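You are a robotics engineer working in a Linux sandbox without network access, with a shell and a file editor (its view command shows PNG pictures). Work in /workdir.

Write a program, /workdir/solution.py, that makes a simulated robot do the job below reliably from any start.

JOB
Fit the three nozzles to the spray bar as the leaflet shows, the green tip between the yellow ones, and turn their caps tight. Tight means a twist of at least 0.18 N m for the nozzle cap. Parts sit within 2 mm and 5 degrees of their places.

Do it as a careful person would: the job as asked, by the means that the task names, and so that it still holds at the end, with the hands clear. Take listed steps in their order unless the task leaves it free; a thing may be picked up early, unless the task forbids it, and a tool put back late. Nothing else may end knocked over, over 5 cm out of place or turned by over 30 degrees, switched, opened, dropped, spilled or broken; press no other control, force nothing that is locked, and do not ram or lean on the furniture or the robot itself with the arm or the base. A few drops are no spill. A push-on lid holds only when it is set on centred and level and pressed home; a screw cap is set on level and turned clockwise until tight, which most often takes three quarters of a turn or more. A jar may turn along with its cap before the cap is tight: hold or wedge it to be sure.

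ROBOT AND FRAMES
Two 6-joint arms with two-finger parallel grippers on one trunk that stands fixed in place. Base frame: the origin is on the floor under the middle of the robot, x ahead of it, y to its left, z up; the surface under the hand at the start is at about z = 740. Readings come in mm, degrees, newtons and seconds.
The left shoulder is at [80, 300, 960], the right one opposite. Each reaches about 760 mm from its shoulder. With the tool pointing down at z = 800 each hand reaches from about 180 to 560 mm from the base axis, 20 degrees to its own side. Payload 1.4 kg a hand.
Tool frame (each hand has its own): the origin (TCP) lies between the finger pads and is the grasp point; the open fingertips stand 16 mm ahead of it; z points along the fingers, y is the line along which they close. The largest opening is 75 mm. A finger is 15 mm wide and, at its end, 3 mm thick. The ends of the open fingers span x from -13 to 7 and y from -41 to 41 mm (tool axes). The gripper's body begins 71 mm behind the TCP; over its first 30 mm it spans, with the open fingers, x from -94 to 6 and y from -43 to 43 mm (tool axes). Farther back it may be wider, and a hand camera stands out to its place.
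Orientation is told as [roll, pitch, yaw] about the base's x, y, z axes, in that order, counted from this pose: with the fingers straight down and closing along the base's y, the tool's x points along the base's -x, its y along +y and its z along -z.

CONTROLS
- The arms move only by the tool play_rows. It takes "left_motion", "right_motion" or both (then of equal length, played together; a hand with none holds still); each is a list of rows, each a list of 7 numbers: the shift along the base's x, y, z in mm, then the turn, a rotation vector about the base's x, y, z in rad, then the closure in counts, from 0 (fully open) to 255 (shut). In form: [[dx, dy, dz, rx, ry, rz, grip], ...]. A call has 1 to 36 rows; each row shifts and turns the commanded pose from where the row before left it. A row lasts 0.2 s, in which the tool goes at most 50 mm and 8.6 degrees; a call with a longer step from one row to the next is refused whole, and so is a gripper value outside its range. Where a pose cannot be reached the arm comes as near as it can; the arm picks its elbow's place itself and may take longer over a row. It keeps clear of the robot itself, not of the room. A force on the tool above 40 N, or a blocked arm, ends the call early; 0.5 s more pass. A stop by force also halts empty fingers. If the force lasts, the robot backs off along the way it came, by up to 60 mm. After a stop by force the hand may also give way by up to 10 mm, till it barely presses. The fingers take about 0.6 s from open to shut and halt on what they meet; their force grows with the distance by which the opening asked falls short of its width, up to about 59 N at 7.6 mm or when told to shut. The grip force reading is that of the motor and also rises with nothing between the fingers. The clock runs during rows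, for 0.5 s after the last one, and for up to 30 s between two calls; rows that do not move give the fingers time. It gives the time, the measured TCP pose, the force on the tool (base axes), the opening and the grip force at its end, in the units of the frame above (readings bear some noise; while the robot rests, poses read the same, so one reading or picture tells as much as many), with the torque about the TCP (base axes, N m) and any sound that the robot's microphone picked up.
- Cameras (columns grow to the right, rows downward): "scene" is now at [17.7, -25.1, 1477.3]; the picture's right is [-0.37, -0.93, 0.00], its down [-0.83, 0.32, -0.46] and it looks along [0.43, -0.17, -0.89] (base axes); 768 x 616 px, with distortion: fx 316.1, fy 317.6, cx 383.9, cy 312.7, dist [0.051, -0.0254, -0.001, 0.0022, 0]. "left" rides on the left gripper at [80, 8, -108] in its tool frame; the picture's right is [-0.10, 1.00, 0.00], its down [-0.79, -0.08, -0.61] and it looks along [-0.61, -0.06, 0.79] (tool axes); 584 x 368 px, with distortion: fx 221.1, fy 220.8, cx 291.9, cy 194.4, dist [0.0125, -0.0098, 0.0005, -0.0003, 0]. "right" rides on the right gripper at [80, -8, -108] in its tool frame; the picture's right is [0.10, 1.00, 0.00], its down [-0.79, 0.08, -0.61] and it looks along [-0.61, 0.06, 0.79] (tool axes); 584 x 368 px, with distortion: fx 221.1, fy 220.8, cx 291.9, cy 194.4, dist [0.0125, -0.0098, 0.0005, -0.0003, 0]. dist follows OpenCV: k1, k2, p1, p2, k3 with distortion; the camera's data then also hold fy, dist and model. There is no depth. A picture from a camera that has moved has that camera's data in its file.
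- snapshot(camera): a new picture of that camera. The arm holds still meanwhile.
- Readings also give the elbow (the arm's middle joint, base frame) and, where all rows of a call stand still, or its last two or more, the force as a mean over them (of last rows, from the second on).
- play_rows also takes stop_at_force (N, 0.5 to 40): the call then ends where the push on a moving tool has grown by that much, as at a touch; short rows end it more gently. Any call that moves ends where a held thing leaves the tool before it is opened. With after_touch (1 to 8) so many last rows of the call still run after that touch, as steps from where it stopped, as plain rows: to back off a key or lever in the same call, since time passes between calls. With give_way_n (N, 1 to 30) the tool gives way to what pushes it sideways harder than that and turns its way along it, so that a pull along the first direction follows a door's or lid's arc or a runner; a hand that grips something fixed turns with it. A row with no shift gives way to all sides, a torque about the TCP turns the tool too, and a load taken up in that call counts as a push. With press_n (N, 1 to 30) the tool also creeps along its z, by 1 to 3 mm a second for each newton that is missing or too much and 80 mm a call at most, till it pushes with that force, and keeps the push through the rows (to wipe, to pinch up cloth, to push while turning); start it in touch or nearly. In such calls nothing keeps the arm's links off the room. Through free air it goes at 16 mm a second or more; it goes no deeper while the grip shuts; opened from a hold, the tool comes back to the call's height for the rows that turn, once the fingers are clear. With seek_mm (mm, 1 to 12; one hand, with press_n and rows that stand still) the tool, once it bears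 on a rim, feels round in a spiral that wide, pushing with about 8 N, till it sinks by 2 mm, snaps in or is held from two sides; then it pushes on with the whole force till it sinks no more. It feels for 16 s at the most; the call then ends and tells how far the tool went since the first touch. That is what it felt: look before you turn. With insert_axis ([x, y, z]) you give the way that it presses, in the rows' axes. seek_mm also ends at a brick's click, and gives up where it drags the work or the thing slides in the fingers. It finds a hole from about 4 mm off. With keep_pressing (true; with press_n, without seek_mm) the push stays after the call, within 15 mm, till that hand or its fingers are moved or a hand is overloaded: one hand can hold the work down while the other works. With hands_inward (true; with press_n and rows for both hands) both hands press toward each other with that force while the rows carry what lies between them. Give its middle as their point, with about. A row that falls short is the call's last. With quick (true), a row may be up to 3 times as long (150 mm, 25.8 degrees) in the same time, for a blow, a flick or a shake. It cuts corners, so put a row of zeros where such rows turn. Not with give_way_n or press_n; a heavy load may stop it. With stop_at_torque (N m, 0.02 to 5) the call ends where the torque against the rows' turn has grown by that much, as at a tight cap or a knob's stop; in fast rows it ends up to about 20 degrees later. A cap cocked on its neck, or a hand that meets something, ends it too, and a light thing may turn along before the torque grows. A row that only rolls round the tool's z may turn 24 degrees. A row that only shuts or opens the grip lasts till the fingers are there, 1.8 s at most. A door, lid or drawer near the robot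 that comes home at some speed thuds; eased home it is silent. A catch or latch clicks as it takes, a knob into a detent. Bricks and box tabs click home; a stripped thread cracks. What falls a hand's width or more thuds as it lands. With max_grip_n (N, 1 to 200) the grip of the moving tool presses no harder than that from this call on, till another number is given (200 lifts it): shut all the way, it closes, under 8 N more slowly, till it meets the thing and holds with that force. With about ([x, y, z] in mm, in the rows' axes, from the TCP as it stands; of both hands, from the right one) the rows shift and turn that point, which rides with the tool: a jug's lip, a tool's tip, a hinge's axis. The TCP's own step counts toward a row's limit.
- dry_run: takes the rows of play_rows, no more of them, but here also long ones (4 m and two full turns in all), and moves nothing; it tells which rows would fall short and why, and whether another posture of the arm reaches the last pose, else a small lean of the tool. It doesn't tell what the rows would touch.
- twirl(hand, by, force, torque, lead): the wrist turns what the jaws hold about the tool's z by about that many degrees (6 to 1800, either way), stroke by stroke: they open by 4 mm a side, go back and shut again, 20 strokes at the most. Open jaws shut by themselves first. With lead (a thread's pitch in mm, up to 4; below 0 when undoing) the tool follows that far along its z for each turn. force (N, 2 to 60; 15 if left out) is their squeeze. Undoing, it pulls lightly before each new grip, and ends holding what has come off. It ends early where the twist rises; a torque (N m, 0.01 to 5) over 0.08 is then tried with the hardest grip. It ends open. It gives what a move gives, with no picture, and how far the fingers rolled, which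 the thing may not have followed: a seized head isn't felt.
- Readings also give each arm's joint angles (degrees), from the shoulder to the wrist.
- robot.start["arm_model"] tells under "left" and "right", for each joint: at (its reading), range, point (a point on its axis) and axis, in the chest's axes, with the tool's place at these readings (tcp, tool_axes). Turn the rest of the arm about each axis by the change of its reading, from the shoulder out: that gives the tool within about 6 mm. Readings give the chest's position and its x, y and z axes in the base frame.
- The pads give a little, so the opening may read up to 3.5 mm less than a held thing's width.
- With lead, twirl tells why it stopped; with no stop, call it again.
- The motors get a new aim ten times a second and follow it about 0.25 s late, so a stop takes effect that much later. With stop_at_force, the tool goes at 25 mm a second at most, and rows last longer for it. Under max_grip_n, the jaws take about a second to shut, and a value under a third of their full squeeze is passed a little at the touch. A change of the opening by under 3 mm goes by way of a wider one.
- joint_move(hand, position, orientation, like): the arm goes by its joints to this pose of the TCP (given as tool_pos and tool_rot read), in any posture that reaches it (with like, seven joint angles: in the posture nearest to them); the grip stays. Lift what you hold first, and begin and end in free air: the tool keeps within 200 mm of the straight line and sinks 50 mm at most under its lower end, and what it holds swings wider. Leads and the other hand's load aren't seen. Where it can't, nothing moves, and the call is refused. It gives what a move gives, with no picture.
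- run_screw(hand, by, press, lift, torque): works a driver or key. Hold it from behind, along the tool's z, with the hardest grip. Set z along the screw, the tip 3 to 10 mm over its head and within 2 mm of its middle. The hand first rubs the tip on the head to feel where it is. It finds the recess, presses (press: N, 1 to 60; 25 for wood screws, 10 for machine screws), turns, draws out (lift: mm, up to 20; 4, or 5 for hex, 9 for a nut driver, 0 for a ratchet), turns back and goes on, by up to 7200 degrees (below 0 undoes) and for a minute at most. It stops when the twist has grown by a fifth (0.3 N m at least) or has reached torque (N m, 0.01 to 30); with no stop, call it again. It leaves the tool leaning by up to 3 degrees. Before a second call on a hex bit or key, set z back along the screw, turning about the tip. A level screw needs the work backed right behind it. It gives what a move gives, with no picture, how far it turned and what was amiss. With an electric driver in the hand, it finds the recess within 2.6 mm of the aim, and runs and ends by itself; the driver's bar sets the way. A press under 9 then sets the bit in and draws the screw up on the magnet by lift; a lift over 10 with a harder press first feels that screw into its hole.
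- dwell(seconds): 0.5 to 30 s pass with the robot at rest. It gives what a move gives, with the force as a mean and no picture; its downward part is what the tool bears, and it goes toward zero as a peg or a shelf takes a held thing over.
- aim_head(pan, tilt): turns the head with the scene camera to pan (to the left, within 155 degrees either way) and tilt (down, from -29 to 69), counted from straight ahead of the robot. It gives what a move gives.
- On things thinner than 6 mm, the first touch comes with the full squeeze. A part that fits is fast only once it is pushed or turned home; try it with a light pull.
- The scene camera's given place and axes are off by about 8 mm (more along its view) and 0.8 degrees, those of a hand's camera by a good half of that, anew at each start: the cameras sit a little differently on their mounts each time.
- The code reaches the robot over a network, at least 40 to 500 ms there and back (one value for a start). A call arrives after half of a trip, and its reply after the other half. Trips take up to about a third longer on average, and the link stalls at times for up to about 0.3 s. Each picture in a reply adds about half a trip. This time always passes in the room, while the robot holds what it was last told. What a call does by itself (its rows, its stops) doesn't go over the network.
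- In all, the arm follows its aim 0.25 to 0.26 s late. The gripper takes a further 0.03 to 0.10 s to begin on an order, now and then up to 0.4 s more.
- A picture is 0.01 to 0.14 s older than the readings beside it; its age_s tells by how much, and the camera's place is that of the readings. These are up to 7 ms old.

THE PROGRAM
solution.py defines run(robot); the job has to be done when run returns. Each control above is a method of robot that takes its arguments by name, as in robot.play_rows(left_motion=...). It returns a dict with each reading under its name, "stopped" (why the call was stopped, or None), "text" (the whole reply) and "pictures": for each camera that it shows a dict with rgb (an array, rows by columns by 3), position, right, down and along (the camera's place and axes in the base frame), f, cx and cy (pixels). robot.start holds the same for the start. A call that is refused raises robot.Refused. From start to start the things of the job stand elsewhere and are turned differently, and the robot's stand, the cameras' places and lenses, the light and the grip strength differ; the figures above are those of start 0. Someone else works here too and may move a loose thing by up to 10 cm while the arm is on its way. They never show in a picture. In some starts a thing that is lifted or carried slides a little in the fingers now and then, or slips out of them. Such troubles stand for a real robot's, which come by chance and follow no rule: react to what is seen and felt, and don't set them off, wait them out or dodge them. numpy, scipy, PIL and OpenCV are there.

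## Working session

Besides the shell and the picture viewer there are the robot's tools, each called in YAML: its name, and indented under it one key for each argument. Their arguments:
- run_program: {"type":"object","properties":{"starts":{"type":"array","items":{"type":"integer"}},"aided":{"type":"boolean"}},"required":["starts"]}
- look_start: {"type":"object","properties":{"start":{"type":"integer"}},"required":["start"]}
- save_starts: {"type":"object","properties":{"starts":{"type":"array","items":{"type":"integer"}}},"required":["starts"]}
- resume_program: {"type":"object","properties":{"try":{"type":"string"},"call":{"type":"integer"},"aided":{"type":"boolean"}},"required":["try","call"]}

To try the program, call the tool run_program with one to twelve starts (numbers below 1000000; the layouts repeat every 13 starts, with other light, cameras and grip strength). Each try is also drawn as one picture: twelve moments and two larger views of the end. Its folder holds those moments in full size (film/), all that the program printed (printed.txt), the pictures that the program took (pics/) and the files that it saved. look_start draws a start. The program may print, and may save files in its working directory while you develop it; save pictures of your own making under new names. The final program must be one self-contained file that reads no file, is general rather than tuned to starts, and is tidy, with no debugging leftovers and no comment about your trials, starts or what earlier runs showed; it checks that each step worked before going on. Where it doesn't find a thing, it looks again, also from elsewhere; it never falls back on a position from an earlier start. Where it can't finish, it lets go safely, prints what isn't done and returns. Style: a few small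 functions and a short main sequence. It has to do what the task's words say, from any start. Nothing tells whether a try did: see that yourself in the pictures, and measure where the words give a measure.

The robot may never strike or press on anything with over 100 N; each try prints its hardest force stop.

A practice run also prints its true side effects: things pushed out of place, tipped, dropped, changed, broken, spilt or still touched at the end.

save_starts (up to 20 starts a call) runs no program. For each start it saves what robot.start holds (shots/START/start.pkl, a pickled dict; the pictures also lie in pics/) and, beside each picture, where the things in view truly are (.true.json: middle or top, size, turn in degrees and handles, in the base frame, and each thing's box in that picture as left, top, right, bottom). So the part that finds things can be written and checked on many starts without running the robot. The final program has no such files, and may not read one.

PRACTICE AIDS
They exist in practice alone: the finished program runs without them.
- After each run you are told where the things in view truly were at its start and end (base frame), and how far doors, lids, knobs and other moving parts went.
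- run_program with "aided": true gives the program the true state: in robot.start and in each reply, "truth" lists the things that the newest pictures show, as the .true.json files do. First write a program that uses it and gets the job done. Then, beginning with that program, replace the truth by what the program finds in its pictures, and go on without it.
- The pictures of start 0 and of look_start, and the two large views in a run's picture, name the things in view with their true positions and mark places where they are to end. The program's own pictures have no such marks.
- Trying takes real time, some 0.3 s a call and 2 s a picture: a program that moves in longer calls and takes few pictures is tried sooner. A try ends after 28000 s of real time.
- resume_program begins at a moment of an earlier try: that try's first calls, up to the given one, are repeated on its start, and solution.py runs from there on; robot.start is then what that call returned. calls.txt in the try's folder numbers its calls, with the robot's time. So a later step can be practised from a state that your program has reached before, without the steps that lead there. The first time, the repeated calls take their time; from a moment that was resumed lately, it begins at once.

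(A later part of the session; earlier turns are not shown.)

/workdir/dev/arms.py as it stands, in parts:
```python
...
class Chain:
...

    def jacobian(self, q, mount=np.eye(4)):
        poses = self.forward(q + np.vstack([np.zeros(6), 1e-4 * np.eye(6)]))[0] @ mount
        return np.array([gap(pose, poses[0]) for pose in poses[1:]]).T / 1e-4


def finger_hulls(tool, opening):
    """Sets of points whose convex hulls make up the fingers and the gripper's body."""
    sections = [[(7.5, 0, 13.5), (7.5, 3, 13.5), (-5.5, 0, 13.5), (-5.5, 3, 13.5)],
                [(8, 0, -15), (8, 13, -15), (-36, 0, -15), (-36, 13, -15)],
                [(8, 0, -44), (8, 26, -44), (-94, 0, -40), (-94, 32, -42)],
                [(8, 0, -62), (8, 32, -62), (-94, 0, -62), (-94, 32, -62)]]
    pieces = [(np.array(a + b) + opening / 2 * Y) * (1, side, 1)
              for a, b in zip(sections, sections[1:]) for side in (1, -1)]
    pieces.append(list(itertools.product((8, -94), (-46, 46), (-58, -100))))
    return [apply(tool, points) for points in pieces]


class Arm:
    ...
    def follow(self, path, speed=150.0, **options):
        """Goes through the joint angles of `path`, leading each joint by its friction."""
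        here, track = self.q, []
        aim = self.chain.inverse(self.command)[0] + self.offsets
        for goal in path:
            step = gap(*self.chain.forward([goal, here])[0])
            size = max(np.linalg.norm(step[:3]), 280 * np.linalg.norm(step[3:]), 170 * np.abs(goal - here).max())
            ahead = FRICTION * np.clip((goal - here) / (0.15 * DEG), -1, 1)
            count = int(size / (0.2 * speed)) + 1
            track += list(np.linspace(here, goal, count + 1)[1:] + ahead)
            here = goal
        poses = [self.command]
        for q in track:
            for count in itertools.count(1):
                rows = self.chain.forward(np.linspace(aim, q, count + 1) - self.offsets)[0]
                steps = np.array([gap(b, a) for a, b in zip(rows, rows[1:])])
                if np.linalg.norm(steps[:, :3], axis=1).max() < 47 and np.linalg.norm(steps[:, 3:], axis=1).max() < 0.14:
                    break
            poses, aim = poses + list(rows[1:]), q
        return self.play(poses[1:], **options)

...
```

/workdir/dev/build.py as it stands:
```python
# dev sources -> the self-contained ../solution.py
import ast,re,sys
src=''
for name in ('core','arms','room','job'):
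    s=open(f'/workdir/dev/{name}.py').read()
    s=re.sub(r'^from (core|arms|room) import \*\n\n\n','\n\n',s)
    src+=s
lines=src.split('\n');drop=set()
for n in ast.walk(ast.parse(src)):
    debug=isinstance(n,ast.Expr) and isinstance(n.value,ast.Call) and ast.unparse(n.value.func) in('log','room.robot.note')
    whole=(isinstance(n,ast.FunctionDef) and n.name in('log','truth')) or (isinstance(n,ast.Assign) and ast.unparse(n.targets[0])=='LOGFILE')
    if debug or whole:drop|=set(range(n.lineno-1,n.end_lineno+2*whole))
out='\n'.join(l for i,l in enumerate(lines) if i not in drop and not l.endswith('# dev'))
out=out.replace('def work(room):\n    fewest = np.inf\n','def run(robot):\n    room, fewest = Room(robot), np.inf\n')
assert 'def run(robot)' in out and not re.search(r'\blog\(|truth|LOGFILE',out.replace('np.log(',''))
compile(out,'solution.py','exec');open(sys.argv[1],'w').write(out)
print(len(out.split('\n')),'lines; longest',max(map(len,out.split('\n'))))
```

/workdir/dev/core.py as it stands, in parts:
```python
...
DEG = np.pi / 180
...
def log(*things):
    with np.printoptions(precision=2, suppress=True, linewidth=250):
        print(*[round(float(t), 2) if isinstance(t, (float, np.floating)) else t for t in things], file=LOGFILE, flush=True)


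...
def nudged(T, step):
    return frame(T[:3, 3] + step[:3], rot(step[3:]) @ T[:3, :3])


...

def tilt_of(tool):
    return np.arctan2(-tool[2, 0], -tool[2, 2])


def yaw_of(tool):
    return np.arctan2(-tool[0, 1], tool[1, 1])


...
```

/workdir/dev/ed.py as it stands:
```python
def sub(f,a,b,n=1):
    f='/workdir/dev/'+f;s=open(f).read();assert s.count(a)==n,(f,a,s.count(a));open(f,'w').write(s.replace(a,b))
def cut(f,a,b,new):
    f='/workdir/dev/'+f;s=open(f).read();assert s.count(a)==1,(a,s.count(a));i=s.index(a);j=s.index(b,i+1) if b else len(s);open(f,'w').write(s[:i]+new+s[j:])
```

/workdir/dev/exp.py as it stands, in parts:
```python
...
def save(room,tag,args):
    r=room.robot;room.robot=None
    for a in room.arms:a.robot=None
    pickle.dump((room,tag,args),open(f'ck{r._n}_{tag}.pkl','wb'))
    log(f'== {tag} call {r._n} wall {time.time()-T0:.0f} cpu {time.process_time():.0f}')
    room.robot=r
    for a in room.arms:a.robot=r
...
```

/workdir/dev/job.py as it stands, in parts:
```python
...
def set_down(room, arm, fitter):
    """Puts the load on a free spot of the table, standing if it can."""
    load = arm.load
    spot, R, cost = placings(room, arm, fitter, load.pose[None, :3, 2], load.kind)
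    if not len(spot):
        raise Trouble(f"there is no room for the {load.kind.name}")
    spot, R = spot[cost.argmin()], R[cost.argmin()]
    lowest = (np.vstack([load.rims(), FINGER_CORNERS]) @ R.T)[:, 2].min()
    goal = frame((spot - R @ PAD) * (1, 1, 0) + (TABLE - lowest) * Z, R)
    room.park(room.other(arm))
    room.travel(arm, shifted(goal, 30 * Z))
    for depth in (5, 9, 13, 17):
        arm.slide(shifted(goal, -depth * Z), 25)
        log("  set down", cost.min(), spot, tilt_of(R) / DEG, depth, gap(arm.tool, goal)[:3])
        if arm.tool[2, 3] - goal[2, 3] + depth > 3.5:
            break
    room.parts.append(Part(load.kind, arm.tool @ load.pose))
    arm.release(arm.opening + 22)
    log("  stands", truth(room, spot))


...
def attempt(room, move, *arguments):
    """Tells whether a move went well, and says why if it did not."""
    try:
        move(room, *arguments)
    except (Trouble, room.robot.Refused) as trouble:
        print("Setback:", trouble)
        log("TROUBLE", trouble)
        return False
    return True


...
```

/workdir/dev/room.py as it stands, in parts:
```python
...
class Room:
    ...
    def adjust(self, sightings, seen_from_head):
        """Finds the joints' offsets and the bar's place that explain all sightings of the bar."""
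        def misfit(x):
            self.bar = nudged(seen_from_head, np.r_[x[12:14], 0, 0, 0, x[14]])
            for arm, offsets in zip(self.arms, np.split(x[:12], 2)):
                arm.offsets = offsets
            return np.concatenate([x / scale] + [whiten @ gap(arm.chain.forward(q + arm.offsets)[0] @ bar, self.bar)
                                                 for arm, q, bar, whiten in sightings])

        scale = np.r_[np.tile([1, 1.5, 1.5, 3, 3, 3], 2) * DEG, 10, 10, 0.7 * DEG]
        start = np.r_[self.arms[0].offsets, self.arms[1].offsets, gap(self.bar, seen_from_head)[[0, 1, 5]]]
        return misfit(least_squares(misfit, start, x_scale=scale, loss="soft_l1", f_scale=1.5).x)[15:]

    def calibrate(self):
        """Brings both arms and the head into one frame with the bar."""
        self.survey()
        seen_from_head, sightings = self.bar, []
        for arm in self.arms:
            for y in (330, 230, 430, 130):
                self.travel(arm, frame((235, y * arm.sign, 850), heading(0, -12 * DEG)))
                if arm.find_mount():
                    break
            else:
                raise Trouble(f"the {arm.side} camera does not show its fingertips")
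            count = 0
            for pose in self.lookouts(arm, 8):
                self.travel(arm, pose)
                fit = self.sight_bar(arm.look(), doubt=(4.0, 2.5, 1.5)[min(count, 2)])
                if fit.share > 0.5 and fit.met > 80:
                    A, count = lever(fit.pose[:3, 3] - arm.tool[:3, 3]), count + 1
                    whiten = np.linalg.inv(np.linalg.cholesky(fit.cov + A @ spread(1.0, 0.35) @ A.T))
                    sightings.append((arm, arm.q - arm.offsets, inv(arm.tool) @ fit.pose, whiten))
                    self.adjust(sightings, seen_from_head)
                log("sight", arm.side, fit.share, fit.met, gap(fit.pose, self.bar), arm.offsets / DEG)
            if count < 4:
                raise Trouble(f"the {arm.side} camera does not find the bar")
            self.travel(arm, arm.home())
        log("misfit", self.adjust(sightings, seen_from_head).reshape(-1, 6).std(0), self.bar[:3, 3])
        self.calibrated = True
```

```bash
cd /workdir/dev; cat > e.py <<'EOF'
from ed import *
cut('arms.py','''
    def jacobian(self''','''

def finger_hulls''','')
sub('arms.py','''                if np.linalg.norm(steps[:, :3], axis=1).max() < 47 and np.linalg.norm(steps[:, 3:], axis=1).max() < 0.14:
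''','''                if (np.linalg.norm(steps.reshape(-1, 2, 3), axis=2) < (47, 0.14)).all():
''')
cut('core.py','def tilt_of','def yaw_of','')
sub('job.py','tilt_of(R) / DEG, ','')
sub('room.py','''        return misfit(least_squares(misfit, start, x_scale=scale, loss="soft_l1", f_scale=1.5).x)[15:]
''','''        assume(least_squares(misfit, start, x_scale=scale, loss="soft_l1", f_scale=1.5).x)
''')
sub('room.py','''        def misfit(x):
            self.bar = nudged(seen_from_head, np.r_[x[12:14], 0, 0, 0, x[14]])
            for arm, offsets in zip(self.arms, np.split(x[:12], 2)):
                arm.offsets = offsets
''','''        def assume(x):
            self.bar = nudged(seen_from_head, np.r_[x[12:14], 0, 0, 0, x[14]])
            for arm, offsets in zip(self.arms, np.split(x[:12], 2)):
                arm.offsets = offsets

        def misfit(x):
            assume(x)
''')
sub('room.py','''        log("misfit", self.adjust(sightings, seen_from_head).reshape(-1, 6).std(0), self.bar[:3, 3])
''','''        log("bar", self.bar[:3, 3])
''')
sub('job.py','''    except (Trouble, room.robot.Refused) as trouble:
''','''    except (Trouble, room.robot.Refused, ValueError) as trouble:
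''')
EOF
python3 e.py; grep -n "tilt_of" *.py | head; sed -n '/    def inverse/,/^def finger_hulls/p' arms.py | tail -8; python3 build.py ../solution.py; cd ..; python3 -c "import solution"; sed -n 1,40p solution.py; tail -32 solution.py
```

```text
an10.py:8:    print(run,call,'tool in bar',apply(inv(room.bar),tool[:3,3]),'raw',apply(inv(room.bar),arm.tool[:3,3]),'yaw',yaw_of(tool)/DEG,'tilt',tilt_of(tool)/DEG,'open',arm.opening, 'F',arm.reply['right_contact_force'],arm.reply['right_moment'])
e.py:9:cut('core.py','def tilt_of','def yaw_of','')
e.py:10:sub('job.py','tilt_of(R) / DEG, ','')
sag3.py:9:        rows.append(np.r_[int(run),n,side=='right',(q+arm.offsets)/DEG,tilt_of(tool)/DEG,g[:3]@Rz,g[3:]@Rz/DEG,cam[:3]@Rz])
t1.py:13:print(tilt_of(frame(R=heading(.3,.5))),yaw_of(frame(R=heading(.3,.5))),heading(0,.5)[:,2], lever(np.array([1.,0,0]))@[0,0,0,0,0,1])
t9.py:15:        print(n,T[:3,3],round(tilt_of(T)/DEG),round(yaw_of(T)/DEG),str(out).replace('np.float64',''),'axis',c,'F',np.array(r['right_contact_force']))
        elbow = np.arccos(np.clip((r * r + h * h - upper ** 2 - fore ** 2) / (2 * upper * fore), -1, 1))
        shoulder = np.arctan2(r, h) - np.arctan2(fore * np.sin(elbow), upper + fore * np.cos(elbow))
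        q = np.stack([swivel, shoulder, elbow, pitch - shoulder - elbow, np.arcsin(np.clip(-R[..., 1, 2], -1, 1)),
                      np.arctan2(R[..., 1, 0], R[..., 1, 1])], -1)
        return q, ((q > JOINT_LOW) & (q < JOINT_HIGH)).all(-1)


def finger_hulls(tool, opening):
1617 lines; longest 120
"""Fit strainers, tips and caps to the spray bar and turn the caps tight.

Lengths are in mm and angles in radians unless a name says degrees. Poses are 4 x 4 matrices.
The arms' readings are off by several degrees, so both arms are calibrated against the bar with
their own cameras, and every grasp and insertion is guided by outlines fitted to the pictures.
"""
import copy
import itertools
from dataclasses import dataclass, replace

import cv2
import numpy as np
from scipy.optimize import least_squares
from scipy.spatial.transform import Rotation

X, Y, Z = np.eye(3)
DEG = np.pi / 180
DOWN = np.diag([-1.0, 1.0, -1.0])      # the tool's axes with the fingers straight down
TABLE = 740.0
SOCKET_TOP = TABLE + 83.5
SOCKET_Y = (110.0, 0.0, -110.0)        # along the bar, from its middle socket
THREAD_PITCH = 2.0


class Trouble(Exception):
    """A step did not work out; the caller looks again and retries."""


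# ---------------------------------------------------------------- geometry

def unit(v):
    return v / np.maximum(np.linalg.norm(v, axis=-1, keepdims=True), 1e-12)


def rot(vector):
    return Rotation.from_rotvec(np.reshape(vector, (-1, 3))).as_matrix().reshape(np.shape(vector) + (3,))


def rotvec(R):
    return Rotation.from_matrix(R).as_rotvec()
def next_move(room):
    """Does the next thing in the leaflet's order."""
    steps = [step for step in STEPS if any(kind not in fitted for kind, fitted in zip(step, room.fitted))]
    if not room.calibrated:
        room.calibrate()
    elif room.unsure:
        review(room)
    elif steps:
        advance(room, steps[0])
    else:
        tighten(room, room.tight.index(False))


def attempt(room, move, *arguments):
    """Tells whether a move went well, and says why if it did not."""
    try:
        move(room, *arguments)
    except (Trouble, room.robot.Refused, ValueError) as trouble:
        print("Setback:", trouble)
        return False
    return True


def run(robot):
    room, fewest = Room(robot), np.inf
    while left_to_do(room) and room.setbacks < 20:
        if not attempt(room, next_move):
            any(attempt(room, recover) for _ in range(3))
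        room.setbacks = 0 if len(left_to_do(room)) < fewest else room.setbacks + 1
        fewest = min(fewest, len(left_to_do(room)))
    attempt(room, Room.park, *room.arms)
    print("Not done: " + ", ".join(left_to_do(room)) if left_to_do(room) else "All three nozzles are fitted and tight.")
```

run_program:
  starts: [200,201,202,203,204,205,206,207,208,209,210,211]

```text
start 200: the program ran to its end; ended at 1205 s after 658 calls; force stops 0; side effects: none; picture: runs/029_start200/film.png
truly, at the start (base frame, mm): blue strainer middle [507.0, 160.0, 759.0], turned -177.0 degrees; yellow nozzle tip middle [362.0, 246.0, 757.0], turned -87.0 degrees; blue strainer middle [400.0, 111.0, 753.0], turned 164.0 degrees; green nozzle tip middle [363.0, 444.0, 749.0], turned 89.0 degrees; blue strainer middle [506.0, 47.0, 753.0], turned -171.0 degrees; yellow nozzle tip middle [349.0, 186.0, 759.0], turned 60.0 degrees; nozzle cap middle [377.0, -248.0, 748.0], turned -15.0 degrees; nozzle cap middle [385.0, -381.0, 748.0], turned 27.0 degrees; nozzle cap middle [452.0, -195.0, 748.0], turned 18.0 degrees; nozzle parts holder middle [394.0, 248.0, 749.0], turned -87.0 degrees; spray bar leaflet middle [715.0, -102.0, 873.0], turned -84.0 degrees
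truly, at the end (base frame, mm): yellow nozzle tip middle [540.0, 109.0, 829.0], turned -104.0 degrees; green nozzle tip middle [540.0, 0.0, 829.0], turned 35.0 degrees; yellow nozzle tip middle [540.0, -110.0, 829.0], turned 21.0 degrees; nozzle cap middle [540.0, 0.0, 821.0], turned -16.0 degrees; nozzle cap middle [540.0, -110.0, 821.0], turned 39.0 degrees; nozzle cap middle [540.0, 110.0, 821.0], turned 24.0 degrees; nozzle parts holder middle [394.0, 248.0, 749.0], turned -87.0 degrees
All three nozzles are fitted and tight.

start 201: the program ran to its end; ended at 1418 s after 671 calls; force stops 0; side effects: none; picture: runs/029_start201/film.png
truly, at the start (base frame, mm): blue strainer middle [502.0, -27.0, 753.0], turned -96.0 degrees; yellow nozzle tip middle [536.0, 252.0, 757.0], turned -99.0 degrees; blue strainer middle [453.0, -155.0, 753.0], turned -83.0 degrees; green nozzle tip middle [382.0, 313.0, 749.0], turned 74.0 degrees; blue strainer middle [454.0, 277.0, 753.0], turned 95.0 degrees; yellow nozzle tip middle [331.0, 74.0, 749.0], turned -35.0 degrees; nozzle cap middle [369.0, -235.0, 748.0], turned -18.0 degrees; nozzle cap middle [631.0, -482.0, 748.0], turned 8.0 degrees; nozzle cap middle [623.0, -256.0, 748.0], turned -31.0 degrees; nozzle parts holder middle [568.0, 247.0, 749.0], turned -99.0 degrees
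truly, at the end (base frame, mm): yellow nozzle tip middle [540.0, 10.0, 829.0], turned -122.0 degrees; green nozzle tip middle [540.0, -100.0, 829.0], turned 39.0 degrees; yellow nozzle tip middle [540.0, -210.0, 829.0], turned -81.0 degrees; nozzle cap middle [540.0, 10.0, 821.0], turned -16.0 degrees; nozzle cap middle [540.0, -210.0, 821.0], turned 5.0 degrees; nozzle cap middle [540.0, -100.0, 821.0], turned -54.0 degrees
All three nozzles are fitted and tight.

start 202: the program ran to its end; ended at 1199 s after 682 calls; force stops 0; side effects: none; picture: runs/029_start202/film.png
truly, at the start (base frame, mm): blue strainer middle [383.0, 17.0, 753.0], turned 43.0 degrees; yellow nozzle tip middle [535.0, 341.0, 757.0], turned -108.0 degrees; blue strainer middle [311.0, 232.0, 753.0], turned 171.0 degrees; green nozzle tip middle [340.0, 363.0, 749.0], turned -122.0 degrees; blue strainer middle [480.0, -111.0, 753.0], turned -86.0 degrees; yellow nozzle tip middle [520.0, 294.0, 757.0], turned -108.0 degrees; nozzle cap middle [471.0, -285.0, 748.0], turned -101.0 degrees; nozzle cap middle [558.0, -468.0, 748.0], turned -99.0 degrees; nozzle cap middle [436.0, -378.0, 748.0], turned -116.0 degrees; nozzle parts holder middle [566.0, 331.0, 749.0], turned -108.0 degrees
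truly, at the end (base frame, mm): yellow nozzle tip middle [540.0, 60.0, 829.0], turned -137.0 degrees; green nozzle tip middle [539.0, -50.0, 829.0], turned -162.0 degrees; yellow nozzle tip middle [540.0, -161.0, 829.0], turned -158.0 degrees; nozzle cap middle [540.0, 60.0, 821.0], turned -90.0 degrees; nozzle cap middle [540.0, -160.0, 821.0], turned -91.0 degrees; nozzle cap middle [540.0, -50.0, 821.0], turned -98.0 degrees; nozzle parts holder middle [566.0, 331.0, 749.0], turned -108.0 degrees
All three nozzles are fitted and tight.

start 203: the program ran to its end; ended at 1372 s after 662 calls; force stops 0; side effects: none; picture: runs/029_start203/film.png
truly, at the start (base frame, mm): blue strainer middle [380.0, 6.0, 753.0], turned 0.0 degrees; yellow nozzle tip middle [463.0, 185.0, 757.0], turned -90.0 degrees; blue strainer middle [472.0, -112.0, 753.0], turned -83.0 degrees; green nozzle tip middle [474.0, 322.0, 749.0], turned -33.0 degrees; blue strainer middle [511.0, -74.0, 753.0], turned 28.0 degrees; yellow nozzle tip middle [343.0, -2.0, 749.0], turned -65.0 degrees; nozzle cap middle [497.0, -350.0, 748.0], turned -114.0 degrees; nozzle cap middle [481.0, -543.0, 748.0], turned 155.0 degrees; nozzle cap middle [550.0, -428.0, 748.0], turned -108.0 degrees; nozzle parts holder middle [495.0, 185.0, 749.0], turned -90.0 degrees
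truly, at the end (base frame, mm): yellow nozzle tip middle [540.0, -40.0, 829.0], turned -115.0 degrees; green nozzle tip middle [540.0, -150.0, 829.0], turned -80.0 degrees; yellow nozzle tip middle [540.0, -260.0, 829.0], turned -111.0 degrees; nozzle cap middle [540.0, -40.0, 821.0], turned -161.0 degrees; nozzle cap middle [540.0, -260.0, 821.0], turned 161.0 degrees; nozzle cap middle [540.0, -150.0, 821.0], turned -108.0 degrees
All three nozzles are fitted and tight.

start 204: the program ran to its end; ended at 1293 s after 642 calls; force stops 0; side effects: none; picture: runs/029_start204/film.png
truly, at the start (base frame, mm): blue strainer middle [471.0, 191.0, 753.0], turned -128.0 degrees; yellow nozzle tip middle [527.0, 338.0, 757.0], turned -118.0 degrees; blue strainer middle [492.0, 74.0, 753.0], turned -143.0 degrees; green nozzle tip middle [450.0, 455.0, 749.0], turned -125.0 degrees; blue strainer middle [433.0, 225.0, 753.0], turned -175.0 degrees; yellow nozzle tip middle [504.0, 293.0, 757.0], turned -118.0 degrees; nozzle cap middle [362.0, -269.0, 748.0], turned -112.0 degrees; nozzle cap middle [560.0, -416.0, 748.0], turned 70.0 degrees; nozzle cap middle [496.0, -239.0, 748.0], turned 177.0 degrees; nozzle parts holder middle [555.0, 323.0, 749.0], turned -118.0 degrees
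truly, at the end (base frame, mm): yellow nozzle tip middle [540.0, 110.0, 829.0], turned -136.0 degrees; green nozzle tip middle [540.0, 0.0, 829.0], turned -178.0 degrees; yellow nozzle tip middle [540.0, -110.0, 829.0], turned -157.0 degrees; nozzle cap middle [540.0, 0.0, 821.0], turned -115.0 degrees; nozzle cap middle [540.0, -110.0, 821.0], turned 82.0 degrees; nozzle cap middle [540.0, 110.0, 821.0], turned -165.0 degrees; nozzle parts holder middle [555.0, 323.0, 749.0], turned -118.0 degrees
Setback: the blue strainer is no longer where it was
All three nozzles are fitted and tight.

start 205: the program ran to its end; ended at 1293 s after 694 calls; force stops 0; side effects: none; picture: runs/029_start205/film.png
truly, at the start (base frame, mm): blue strainer middle [437.0, 244.0, 753.0], turned 50.0 degrees; yellow nozzle tip middle [493.0, 358.0, 757.0], turned -92.0 degrees; blue strainer middle [468.0, 72.0, 753.0], turned 12.0 degrees; green nozzle tip middle [519.0, 463.0, 747.0], turned -36.0 degrees; blue strainer middle [501.0, 130.0, 753.0], turned 17.0 degrees; yellow nozzle tip middle [375.0, 170.0, 749.0], turned 60.0 degrees; nozzle cap middle [417.0, -171.0, 748.0], turned 51.0 degrees; nozzle cap middle [465.0, -353.0, 748.0], turned 67.0 degrees; nozzle cap middle [637.0, -306.0, 748.0], turned 26.0 degrees; nozzle parts holder middle [525.0, 357.0, 749.0], turned -92.0 degrees
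truly, at the end (base frame, mm): yellow nozzle tip middle [540.0, 110.0, 829.0], turned -123.0 degrees; green nozzle tip middle [540.0, 0.0, 829.0], turned -41.0 degrees; yellow nozzle tip middle [540.0, -110.0, 829.0], turned 31.0 degrees; nozzle cap middle [540.0, 110.0, 821.0], turned 54.0 degrees; nozzle cap middle [540.0, -110.0, 821.0], turned 74.0 degrees; nozzle cap middle [540.0, 0.0, 821.0], turned 31.0 degrees; nozzle parts holder middle [525.0, 357.0, 749.0], turned -92.0 degrees
All three nozzles are fitted and tight.

start 206: the program ran to its end; ended at 1272 s after 734 calls; force stops 0; side effects: none; picture: runs/029_start206/film.png
truly, at the start (base frame, mm): blue strainer middle [501.0, 44.0, 753.0], turned -38.0 degrees; yellow nozzle tip middle [534.0, 424.0, 757.0], turned -105.0 degrees; blue strainer middle [436.0, 89.0, 753.0], turned 71.0 degrees; green nozzle tip middle [544.0, 529.0, 747.0], turned -6.0 degrees; blue strainer middle [607.0, 161.0, 753.0], turned 46.0 degrees; yellow nozzle tip middle [505.0, 358.0, 757.0], turned -81.0 degrees; nozzle cap middle [481.0, -109.0, 748.0], turned -104.0 degrees; nozzle cap middle [497.0, -249.0, 748.0], turned -119.0 degrees; nozzle cap middle [629.0, -211.0, 748.0], turned 176.0 degrees; nozzle parts holder middle [565.0, 416.0, 749.0], turned -105.0 degrees
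truly, at the end (base frame, mm): yellow nozzle tip middle [540.0, 210.0, 829.0], turned -127.0 degrees; green nozzle tip middle [540.0, 100.0, 829.0], turned -165.0 degrees; yellow nozzle tip middle [540.0, -10.0, 829.0], turned -120.0 degrees; nozzle cap middle [540.0, 210.0, 821.0], turned -78.0 degrees; nozzle cap middle [540.0, -10.0, 821.0], turned -120.0 degrees; nozzle cap middle [540.0, 100.0, 821.0], turned -171.0 degrees; nozzle parts holder middle [564.0, 416.0, 749.0], turned -104.0 degrees
Setback: the blue strainer is no longer where it was
All three nozzles are fitted and tight.

start 207: the program ran to its end; ended at 1337 s after 730 calls; force stops 0; side effects: none; picture: runs/029_start207/film.png
truly, at the start (base frame, mm): blue strainer middle [486.0, -12.0, 753.0], turned -108.0 degrees; yellow nozzle tip middle [405.0, 252.0, 757.0], turned -62.0 degrees; blue strainer middle [628.0, 187.0, 753.0], turned 12.0 degrees; green nozzle tip middle [382.0, 296.0, 757.0], turned -62.0 degrees; blue strainer middle [433.0, -159.0, 753.0], turned 124.0 degrees; yellow nozzle tip middle [468.0, 37.0, 749.0], turned -102.0 degrees; nozzle cap middle [472.0, -384.0, 748.0], turned -106.0 degrees; nozzle cap middle [341.0, -353.0, 748.0], turned 68.0 degrees; nozzle cap middle [673.0, -377.0, 748.0], turned -79.0 degrees; nozzle parts holder middle [433.0, 267.0, 749.0], turned -62.0 degrees; spray bar leaflet middle [714.0, -61.0, 873.0], turned -93.0 degrees
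truly, at the end (base frame, mm): yellow nozzle tip middle [540.0, 10.0, 829.0], turned -76.0 degrees; green nozzle tip middle [540.0, -100.0, 829.0], turned -99.0 degrees; yellow nozzle tip middle [540.0, -210.0, 829.0], turned -133.0 degrees; nozzle cap middle [540.0, -210.0, 821.0], turned -109.0 degrees; nozzle cap middle [540.0, 10.0, 821.0], turned 86.0 degrees; nozzle cap middle [540.0, -100.0, 821.0], turned -69.0 degrees; nozzle parts holder middle [433.0, 267.0, 749.0], turned -62.0 degrees
All three nozzles are fitted and tight.

start 208: the program ran to its end; ended at 1232 s after 672 calls; force stops 0; side effects: none; picture: runs/029_start208/film.png
truly, at the start (base frame, mm): blue strainer middle [463.0, -225.0, 753.0], turned 108.0 degrees; yellow nozzle tip middle [541.0, 189.0, 757.0], turned -117.0 degrees; blue strainer middle [420.0, 83.0, 753.0], turned -30.0 degrees; green nozzle tip middle [564.0, 233.0, 757.0], turned -117.0 degrees; blue strainer middle [508.0, -155.0, 753.0], turned 126.0 degrees; yellow nozzle tip middle [492.0, 7.0, 749.0], turned 126.0 degrees; nozzle cap middle [428.0, -500.0, 748.0], turned 152.0 degrees; nozzle cap middle [443.0, -436.0, 748.0], turned -113.0 degrees; nozzle parts holder middle [570.0, 174.0, 749.0], turned -117.0 degrees
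truly, at the end (base frame, mm): yellow nozzle tip middle [540.0, -91.0, 829.0], turned -141.0 degrees; green nozzle tip middle [540.0, -201.0, 829.0], turned -155.0 degrees; yellow nozzle tip middle [540.0, -310.0, 829.0], turned 91.0 degrees; nozzle cap middle [540.0, -310.0, 821.0], turned 170.0 degrees; nozzle cap middle [540.0, -90.0, 821.0], turned -100.0 degrees; nozzle cap middle [540.0, -200.0, 821.0], turned -93.0 degrees
Setback: the yellow tip is no longer where it was
All three nozzles are fitted and tight.

start 209: the program ran to its end; ended at 1399 s after 752 calls; force stops 0; side effects: none; picture: runs/029_start209/film.png
truly, at the start (base frame, mm): blue strainer middle [689.0, 301.0, 753.0], turned 129.0 degrees; yellow nozzle tip middle [461.0, 157.0, 747.0], turned -179.0 degrees; blue strainer middle [380.0, 144.0, 753.0], turned 99.0 degrees; green nozzle tip middle [458.0, 305.0, 757.0], turned -92.0 degrees; blue strainer middle [359.0, -10.0, 753.0], turned -107.0 degrees; yellow nozzle tip middle [492.0, 136.0, 749.0], turned -103.0 degrees; nozzle cap middle [371.0, -334.0, 748.0], turned -83.0 degrees; nozzle cap middle [511.0, -586.0, 748.0], turned 126.0 degrees; nozzle cap middle [458.0, -293.0, 748.0], turned 6.0 degrees; nozzle parts holder middle [488.0, 254.0, 749.0], turned -92.0 degrees
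truly, at the end (base frame, mm): yellow nozzle tip middle [540.0, 10.0, 829.0], turned 63.0 degrees; green nozzle tip middle [539.0, -100.0, 829.0], turned -129.0 degrees; yellow nozzle tip middle [540.0, -210.0, 829.0], turned -142.0 degrees; nozzle cap middle [540.0, -100.0, 821.0], turned -78.0 degrees; nozzle cap middle [540.0, -210.0, 821.0], turned 140.0 degrees; nozzle cap middle [540.0, 10.0, 821.0], turned 18.0 degrees; nozzle parts holder middle [487.0, 254.0, 749.0], turned -92.0 degrees
Setback: the yellow tip is no longer where it was
All three nozzles are fitted and tight.

start 210: the program ran to its end; ended at 1220 s after 689 calls; force stops 0; side effects: none; picture: runs/029_start210/film.png
truly, at the start (base frame, mm): blue strainer middle [480.0, 185.0, 753.0], turned -137.0 degrees; yellow nozzle tip middle [581.0, 293.0, 757.0], turned -62.0 degrees; blue strainer middle [663.0, 396.0, 747.0], turned 124.0 degrees; green nozzle tip middle [397.0, 308.0, 749.0], turned 110.0 degrees; blue strainer middle [444.0, 138.0, 753.0], turned 169.0 degrees; yellow nozzle tip middle [604.0, 249.0, 757.0], turned -62.0 degrees; nozzle cap middle [384.0, -278.0, 748.0], turned -95.0 degrees; nozzle cap middle [442.0, -409.0, 748.0], turned -5.0 degrees; nozzle cap middle [470.0, -251.0, 748.0], turned -108.0 degrees
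truly, at the end (base frame, mm): yellow nozzle tip middle [540.0, 60.0, 829.0], turned -85.0 degrees; green nozzle tip middle [540.0, -50.0, 829.0], turned 70.0 degrees; yellow nozzle tip middle [540.0, -160.0, 829.0], turned -109.0 degrees; nozzle cap middle [540.0, -50.0, 821.0], turned -97.0 degrees; nozzle cap middle [540.0, -160.0, 821.0], turned 0.0 degrees; nozzle cap middle [540.0, 60.0, 821.0], turned -102.0 degrees; nozzle parts holder middle [608.0, 309.0, 749.0], turned -62.0 degrees
All three nozzles are fitted and tight.

start 211: the program ran to its end; ended at 1357 s after 635 calls; force stops 0; side effects: none; picture: runs/029_start211/film.png
truly, at the start (base frame, mm): blue strainer middle [491.0, -55.0, 753.0], turned 43.0 degrees; yellow nozzle tip middle [562.0, 206.0, 757.0], turned -93.0 degrees; blue strainer middle [686.0, 26.0, 753.0], turned -42.0 degrees; green nozzle tip middle [379.0, 170.0, 749.0], turned -147.0 degrees; blue strainer middle [474.0, -132.0, 753.0], turned -155.0 degrees; yellow nozzle tip middle [493.0, -15.0, 749.0], turned -91.0 degrees; nozzle cap middle [397.0, -440.0, 748.0], turned -97.0 degrees; nozzle cap middle [609.0, -596.0, 748.0], turned -124.0 degrees; nozzle cap middle [458.0, -362.0, 748.0], turned 81.0 degrees; nozzle parts holder middle [594.0, 204.0, 749.0], turned -93.0 degrees; spray bar leaflet middle [710.0, -286.0, 873.0], turned -82.0 degrees
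truly, at the end (base frame, mm): yellow nozzle tip middle [540.0, -40.0, 829.0], turned -115.0 degrees; green nozzle tip middle [540.0, -150.0, 829.0], turned 174.0 degrees; yellow nozzle tip middle [540.0, -260.0, 829.0], turned -100.0 degrees; nozzle cap middle [540.0, -150.0, 821.0], turned -85.0 degrees; nozzle cap middle [540.0, -260.0, 821.0], turned -116.0 degrees; nozzle cap middle [540.0, -40.0, 821.0], turned 91.0 degrees
All three nozzles are fitted and tight.
```

View /workdir/runs/029_start209/film.png

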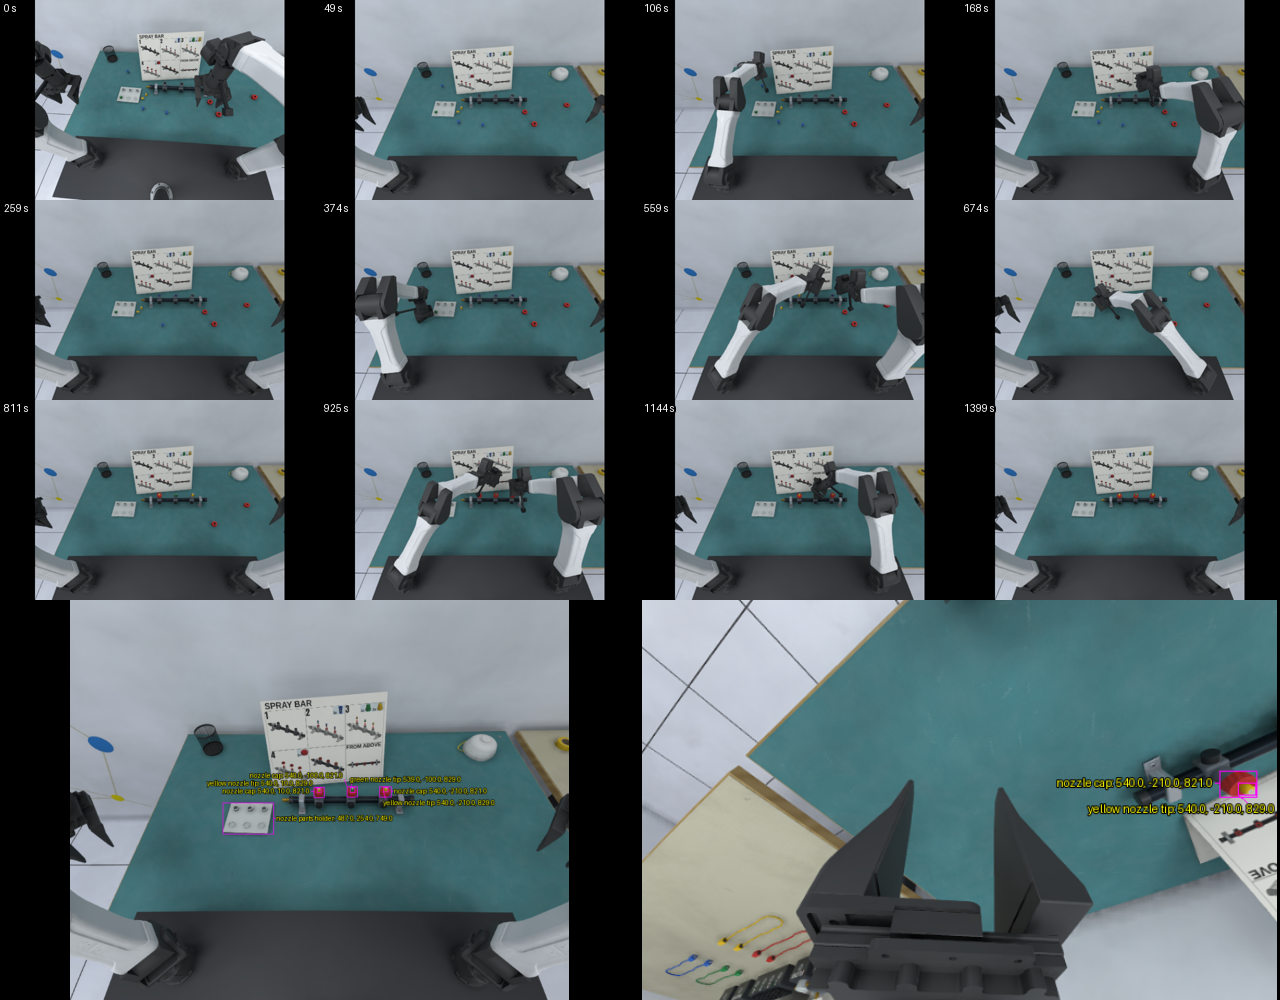

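```bash
cd /workdir; ls runs/029_start209 runs/029_start209/film; ls runs/029_start209/pics | wc -l; cat dev/capang.py; tail -5 runs/029_start209/calls.txt | cut -c1-300; cp solution.py dev/final_029.txt
```

```text
runs/029_start209:
calls.txt
film
film.png
pics
printed.txt
solution.py

runs/029_start209/film:
00_0s.png
01_49s.png
02_106s.png
03_168s.png
04_259s.png
05_374s.png
06_559s.png
07_674s.png
08_811s.png
09_925s.png
10_1144s.png
11_1399s.png
374
# over-angle of each cap: yaw when set on minus yaw at the end
import sys,re,glob
for d in sys.argv[1:]:
    on={};out=[]
    for l in open(d+'/dev.txt'):
        m=re.findall(r'<nozzle \[[\d.]+, (-?[\d.]+), (82\d)\.0\] t\d+ y(-?[\d.]+)>',l)
        for y,z,a in m:
            y=round(float(y)/10)
            if z=='827' and ('seated' in l or 'review' in l):on[y]=float(a)
            if l.startswith('  tight') and y in on and z=='821':out.append((on.pop(y)-float(a)+180)%360-180)
    print(d[-11:],out)
748 1391.7 s snapshot
749 1394.5 s play_rows
750 1394.7 s snapshot
751 1398.6 s play_rows
752 1399.4 s joint_move
```

```bash
cd /workdir; ls runs/029_start209/pics | grep png | tail -8; ls runs | head -12; ls runs/00[1-4]*/pics 2>/dev/null | grep png | head -40; python3 - <<'EOF'
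from PIL import Image
import glob
f=sorted(glob.glob('/workdir/runs/029_start209/pics/*.png'))[-4:]
ims=[Image.open(x).rotate(180).resize((876,552),Image.LANCZOS) for x in f]
M=Image.new('RGB',(1752,1104))
for k,i in enumerate(ims):M.paste(i,(k%2*876,k//2*552))
M.save('/workdir/z.png')
EOF
```

```text
679_right.png
681_right.png
738_right.png
740_right.png
743_right.png
745_right.png
803_right.png
805_right.png
002_start10
003_start10
004_start10
005_start0
005_start10
005_start7
005_start8
006_start10
006_start7
007_start13
007_start14
007_start15
000_left.png
000_right.png
000_scene.png
000_left.png
000_right.png
000_scene.png
002_left.png
004_left.png
007_left.png
009_left.png
012_left.png
015_left.png
017_left.png
020_left.png
022_left.png
026_right.png
028_right.png
032_right.png
034_right.png
036_right.png
037_scene.png
000_left.png
000_right.png
000_scene.png
006_left.png
009_left.png
012_left.png
016_left.png
019_left.png
022_left.png
026_left.png
029_left.png
032_left.png
036_left.png
039_left.png
042_left.png
046_left.png
049_left.png
052_left.png
056_left.png
```

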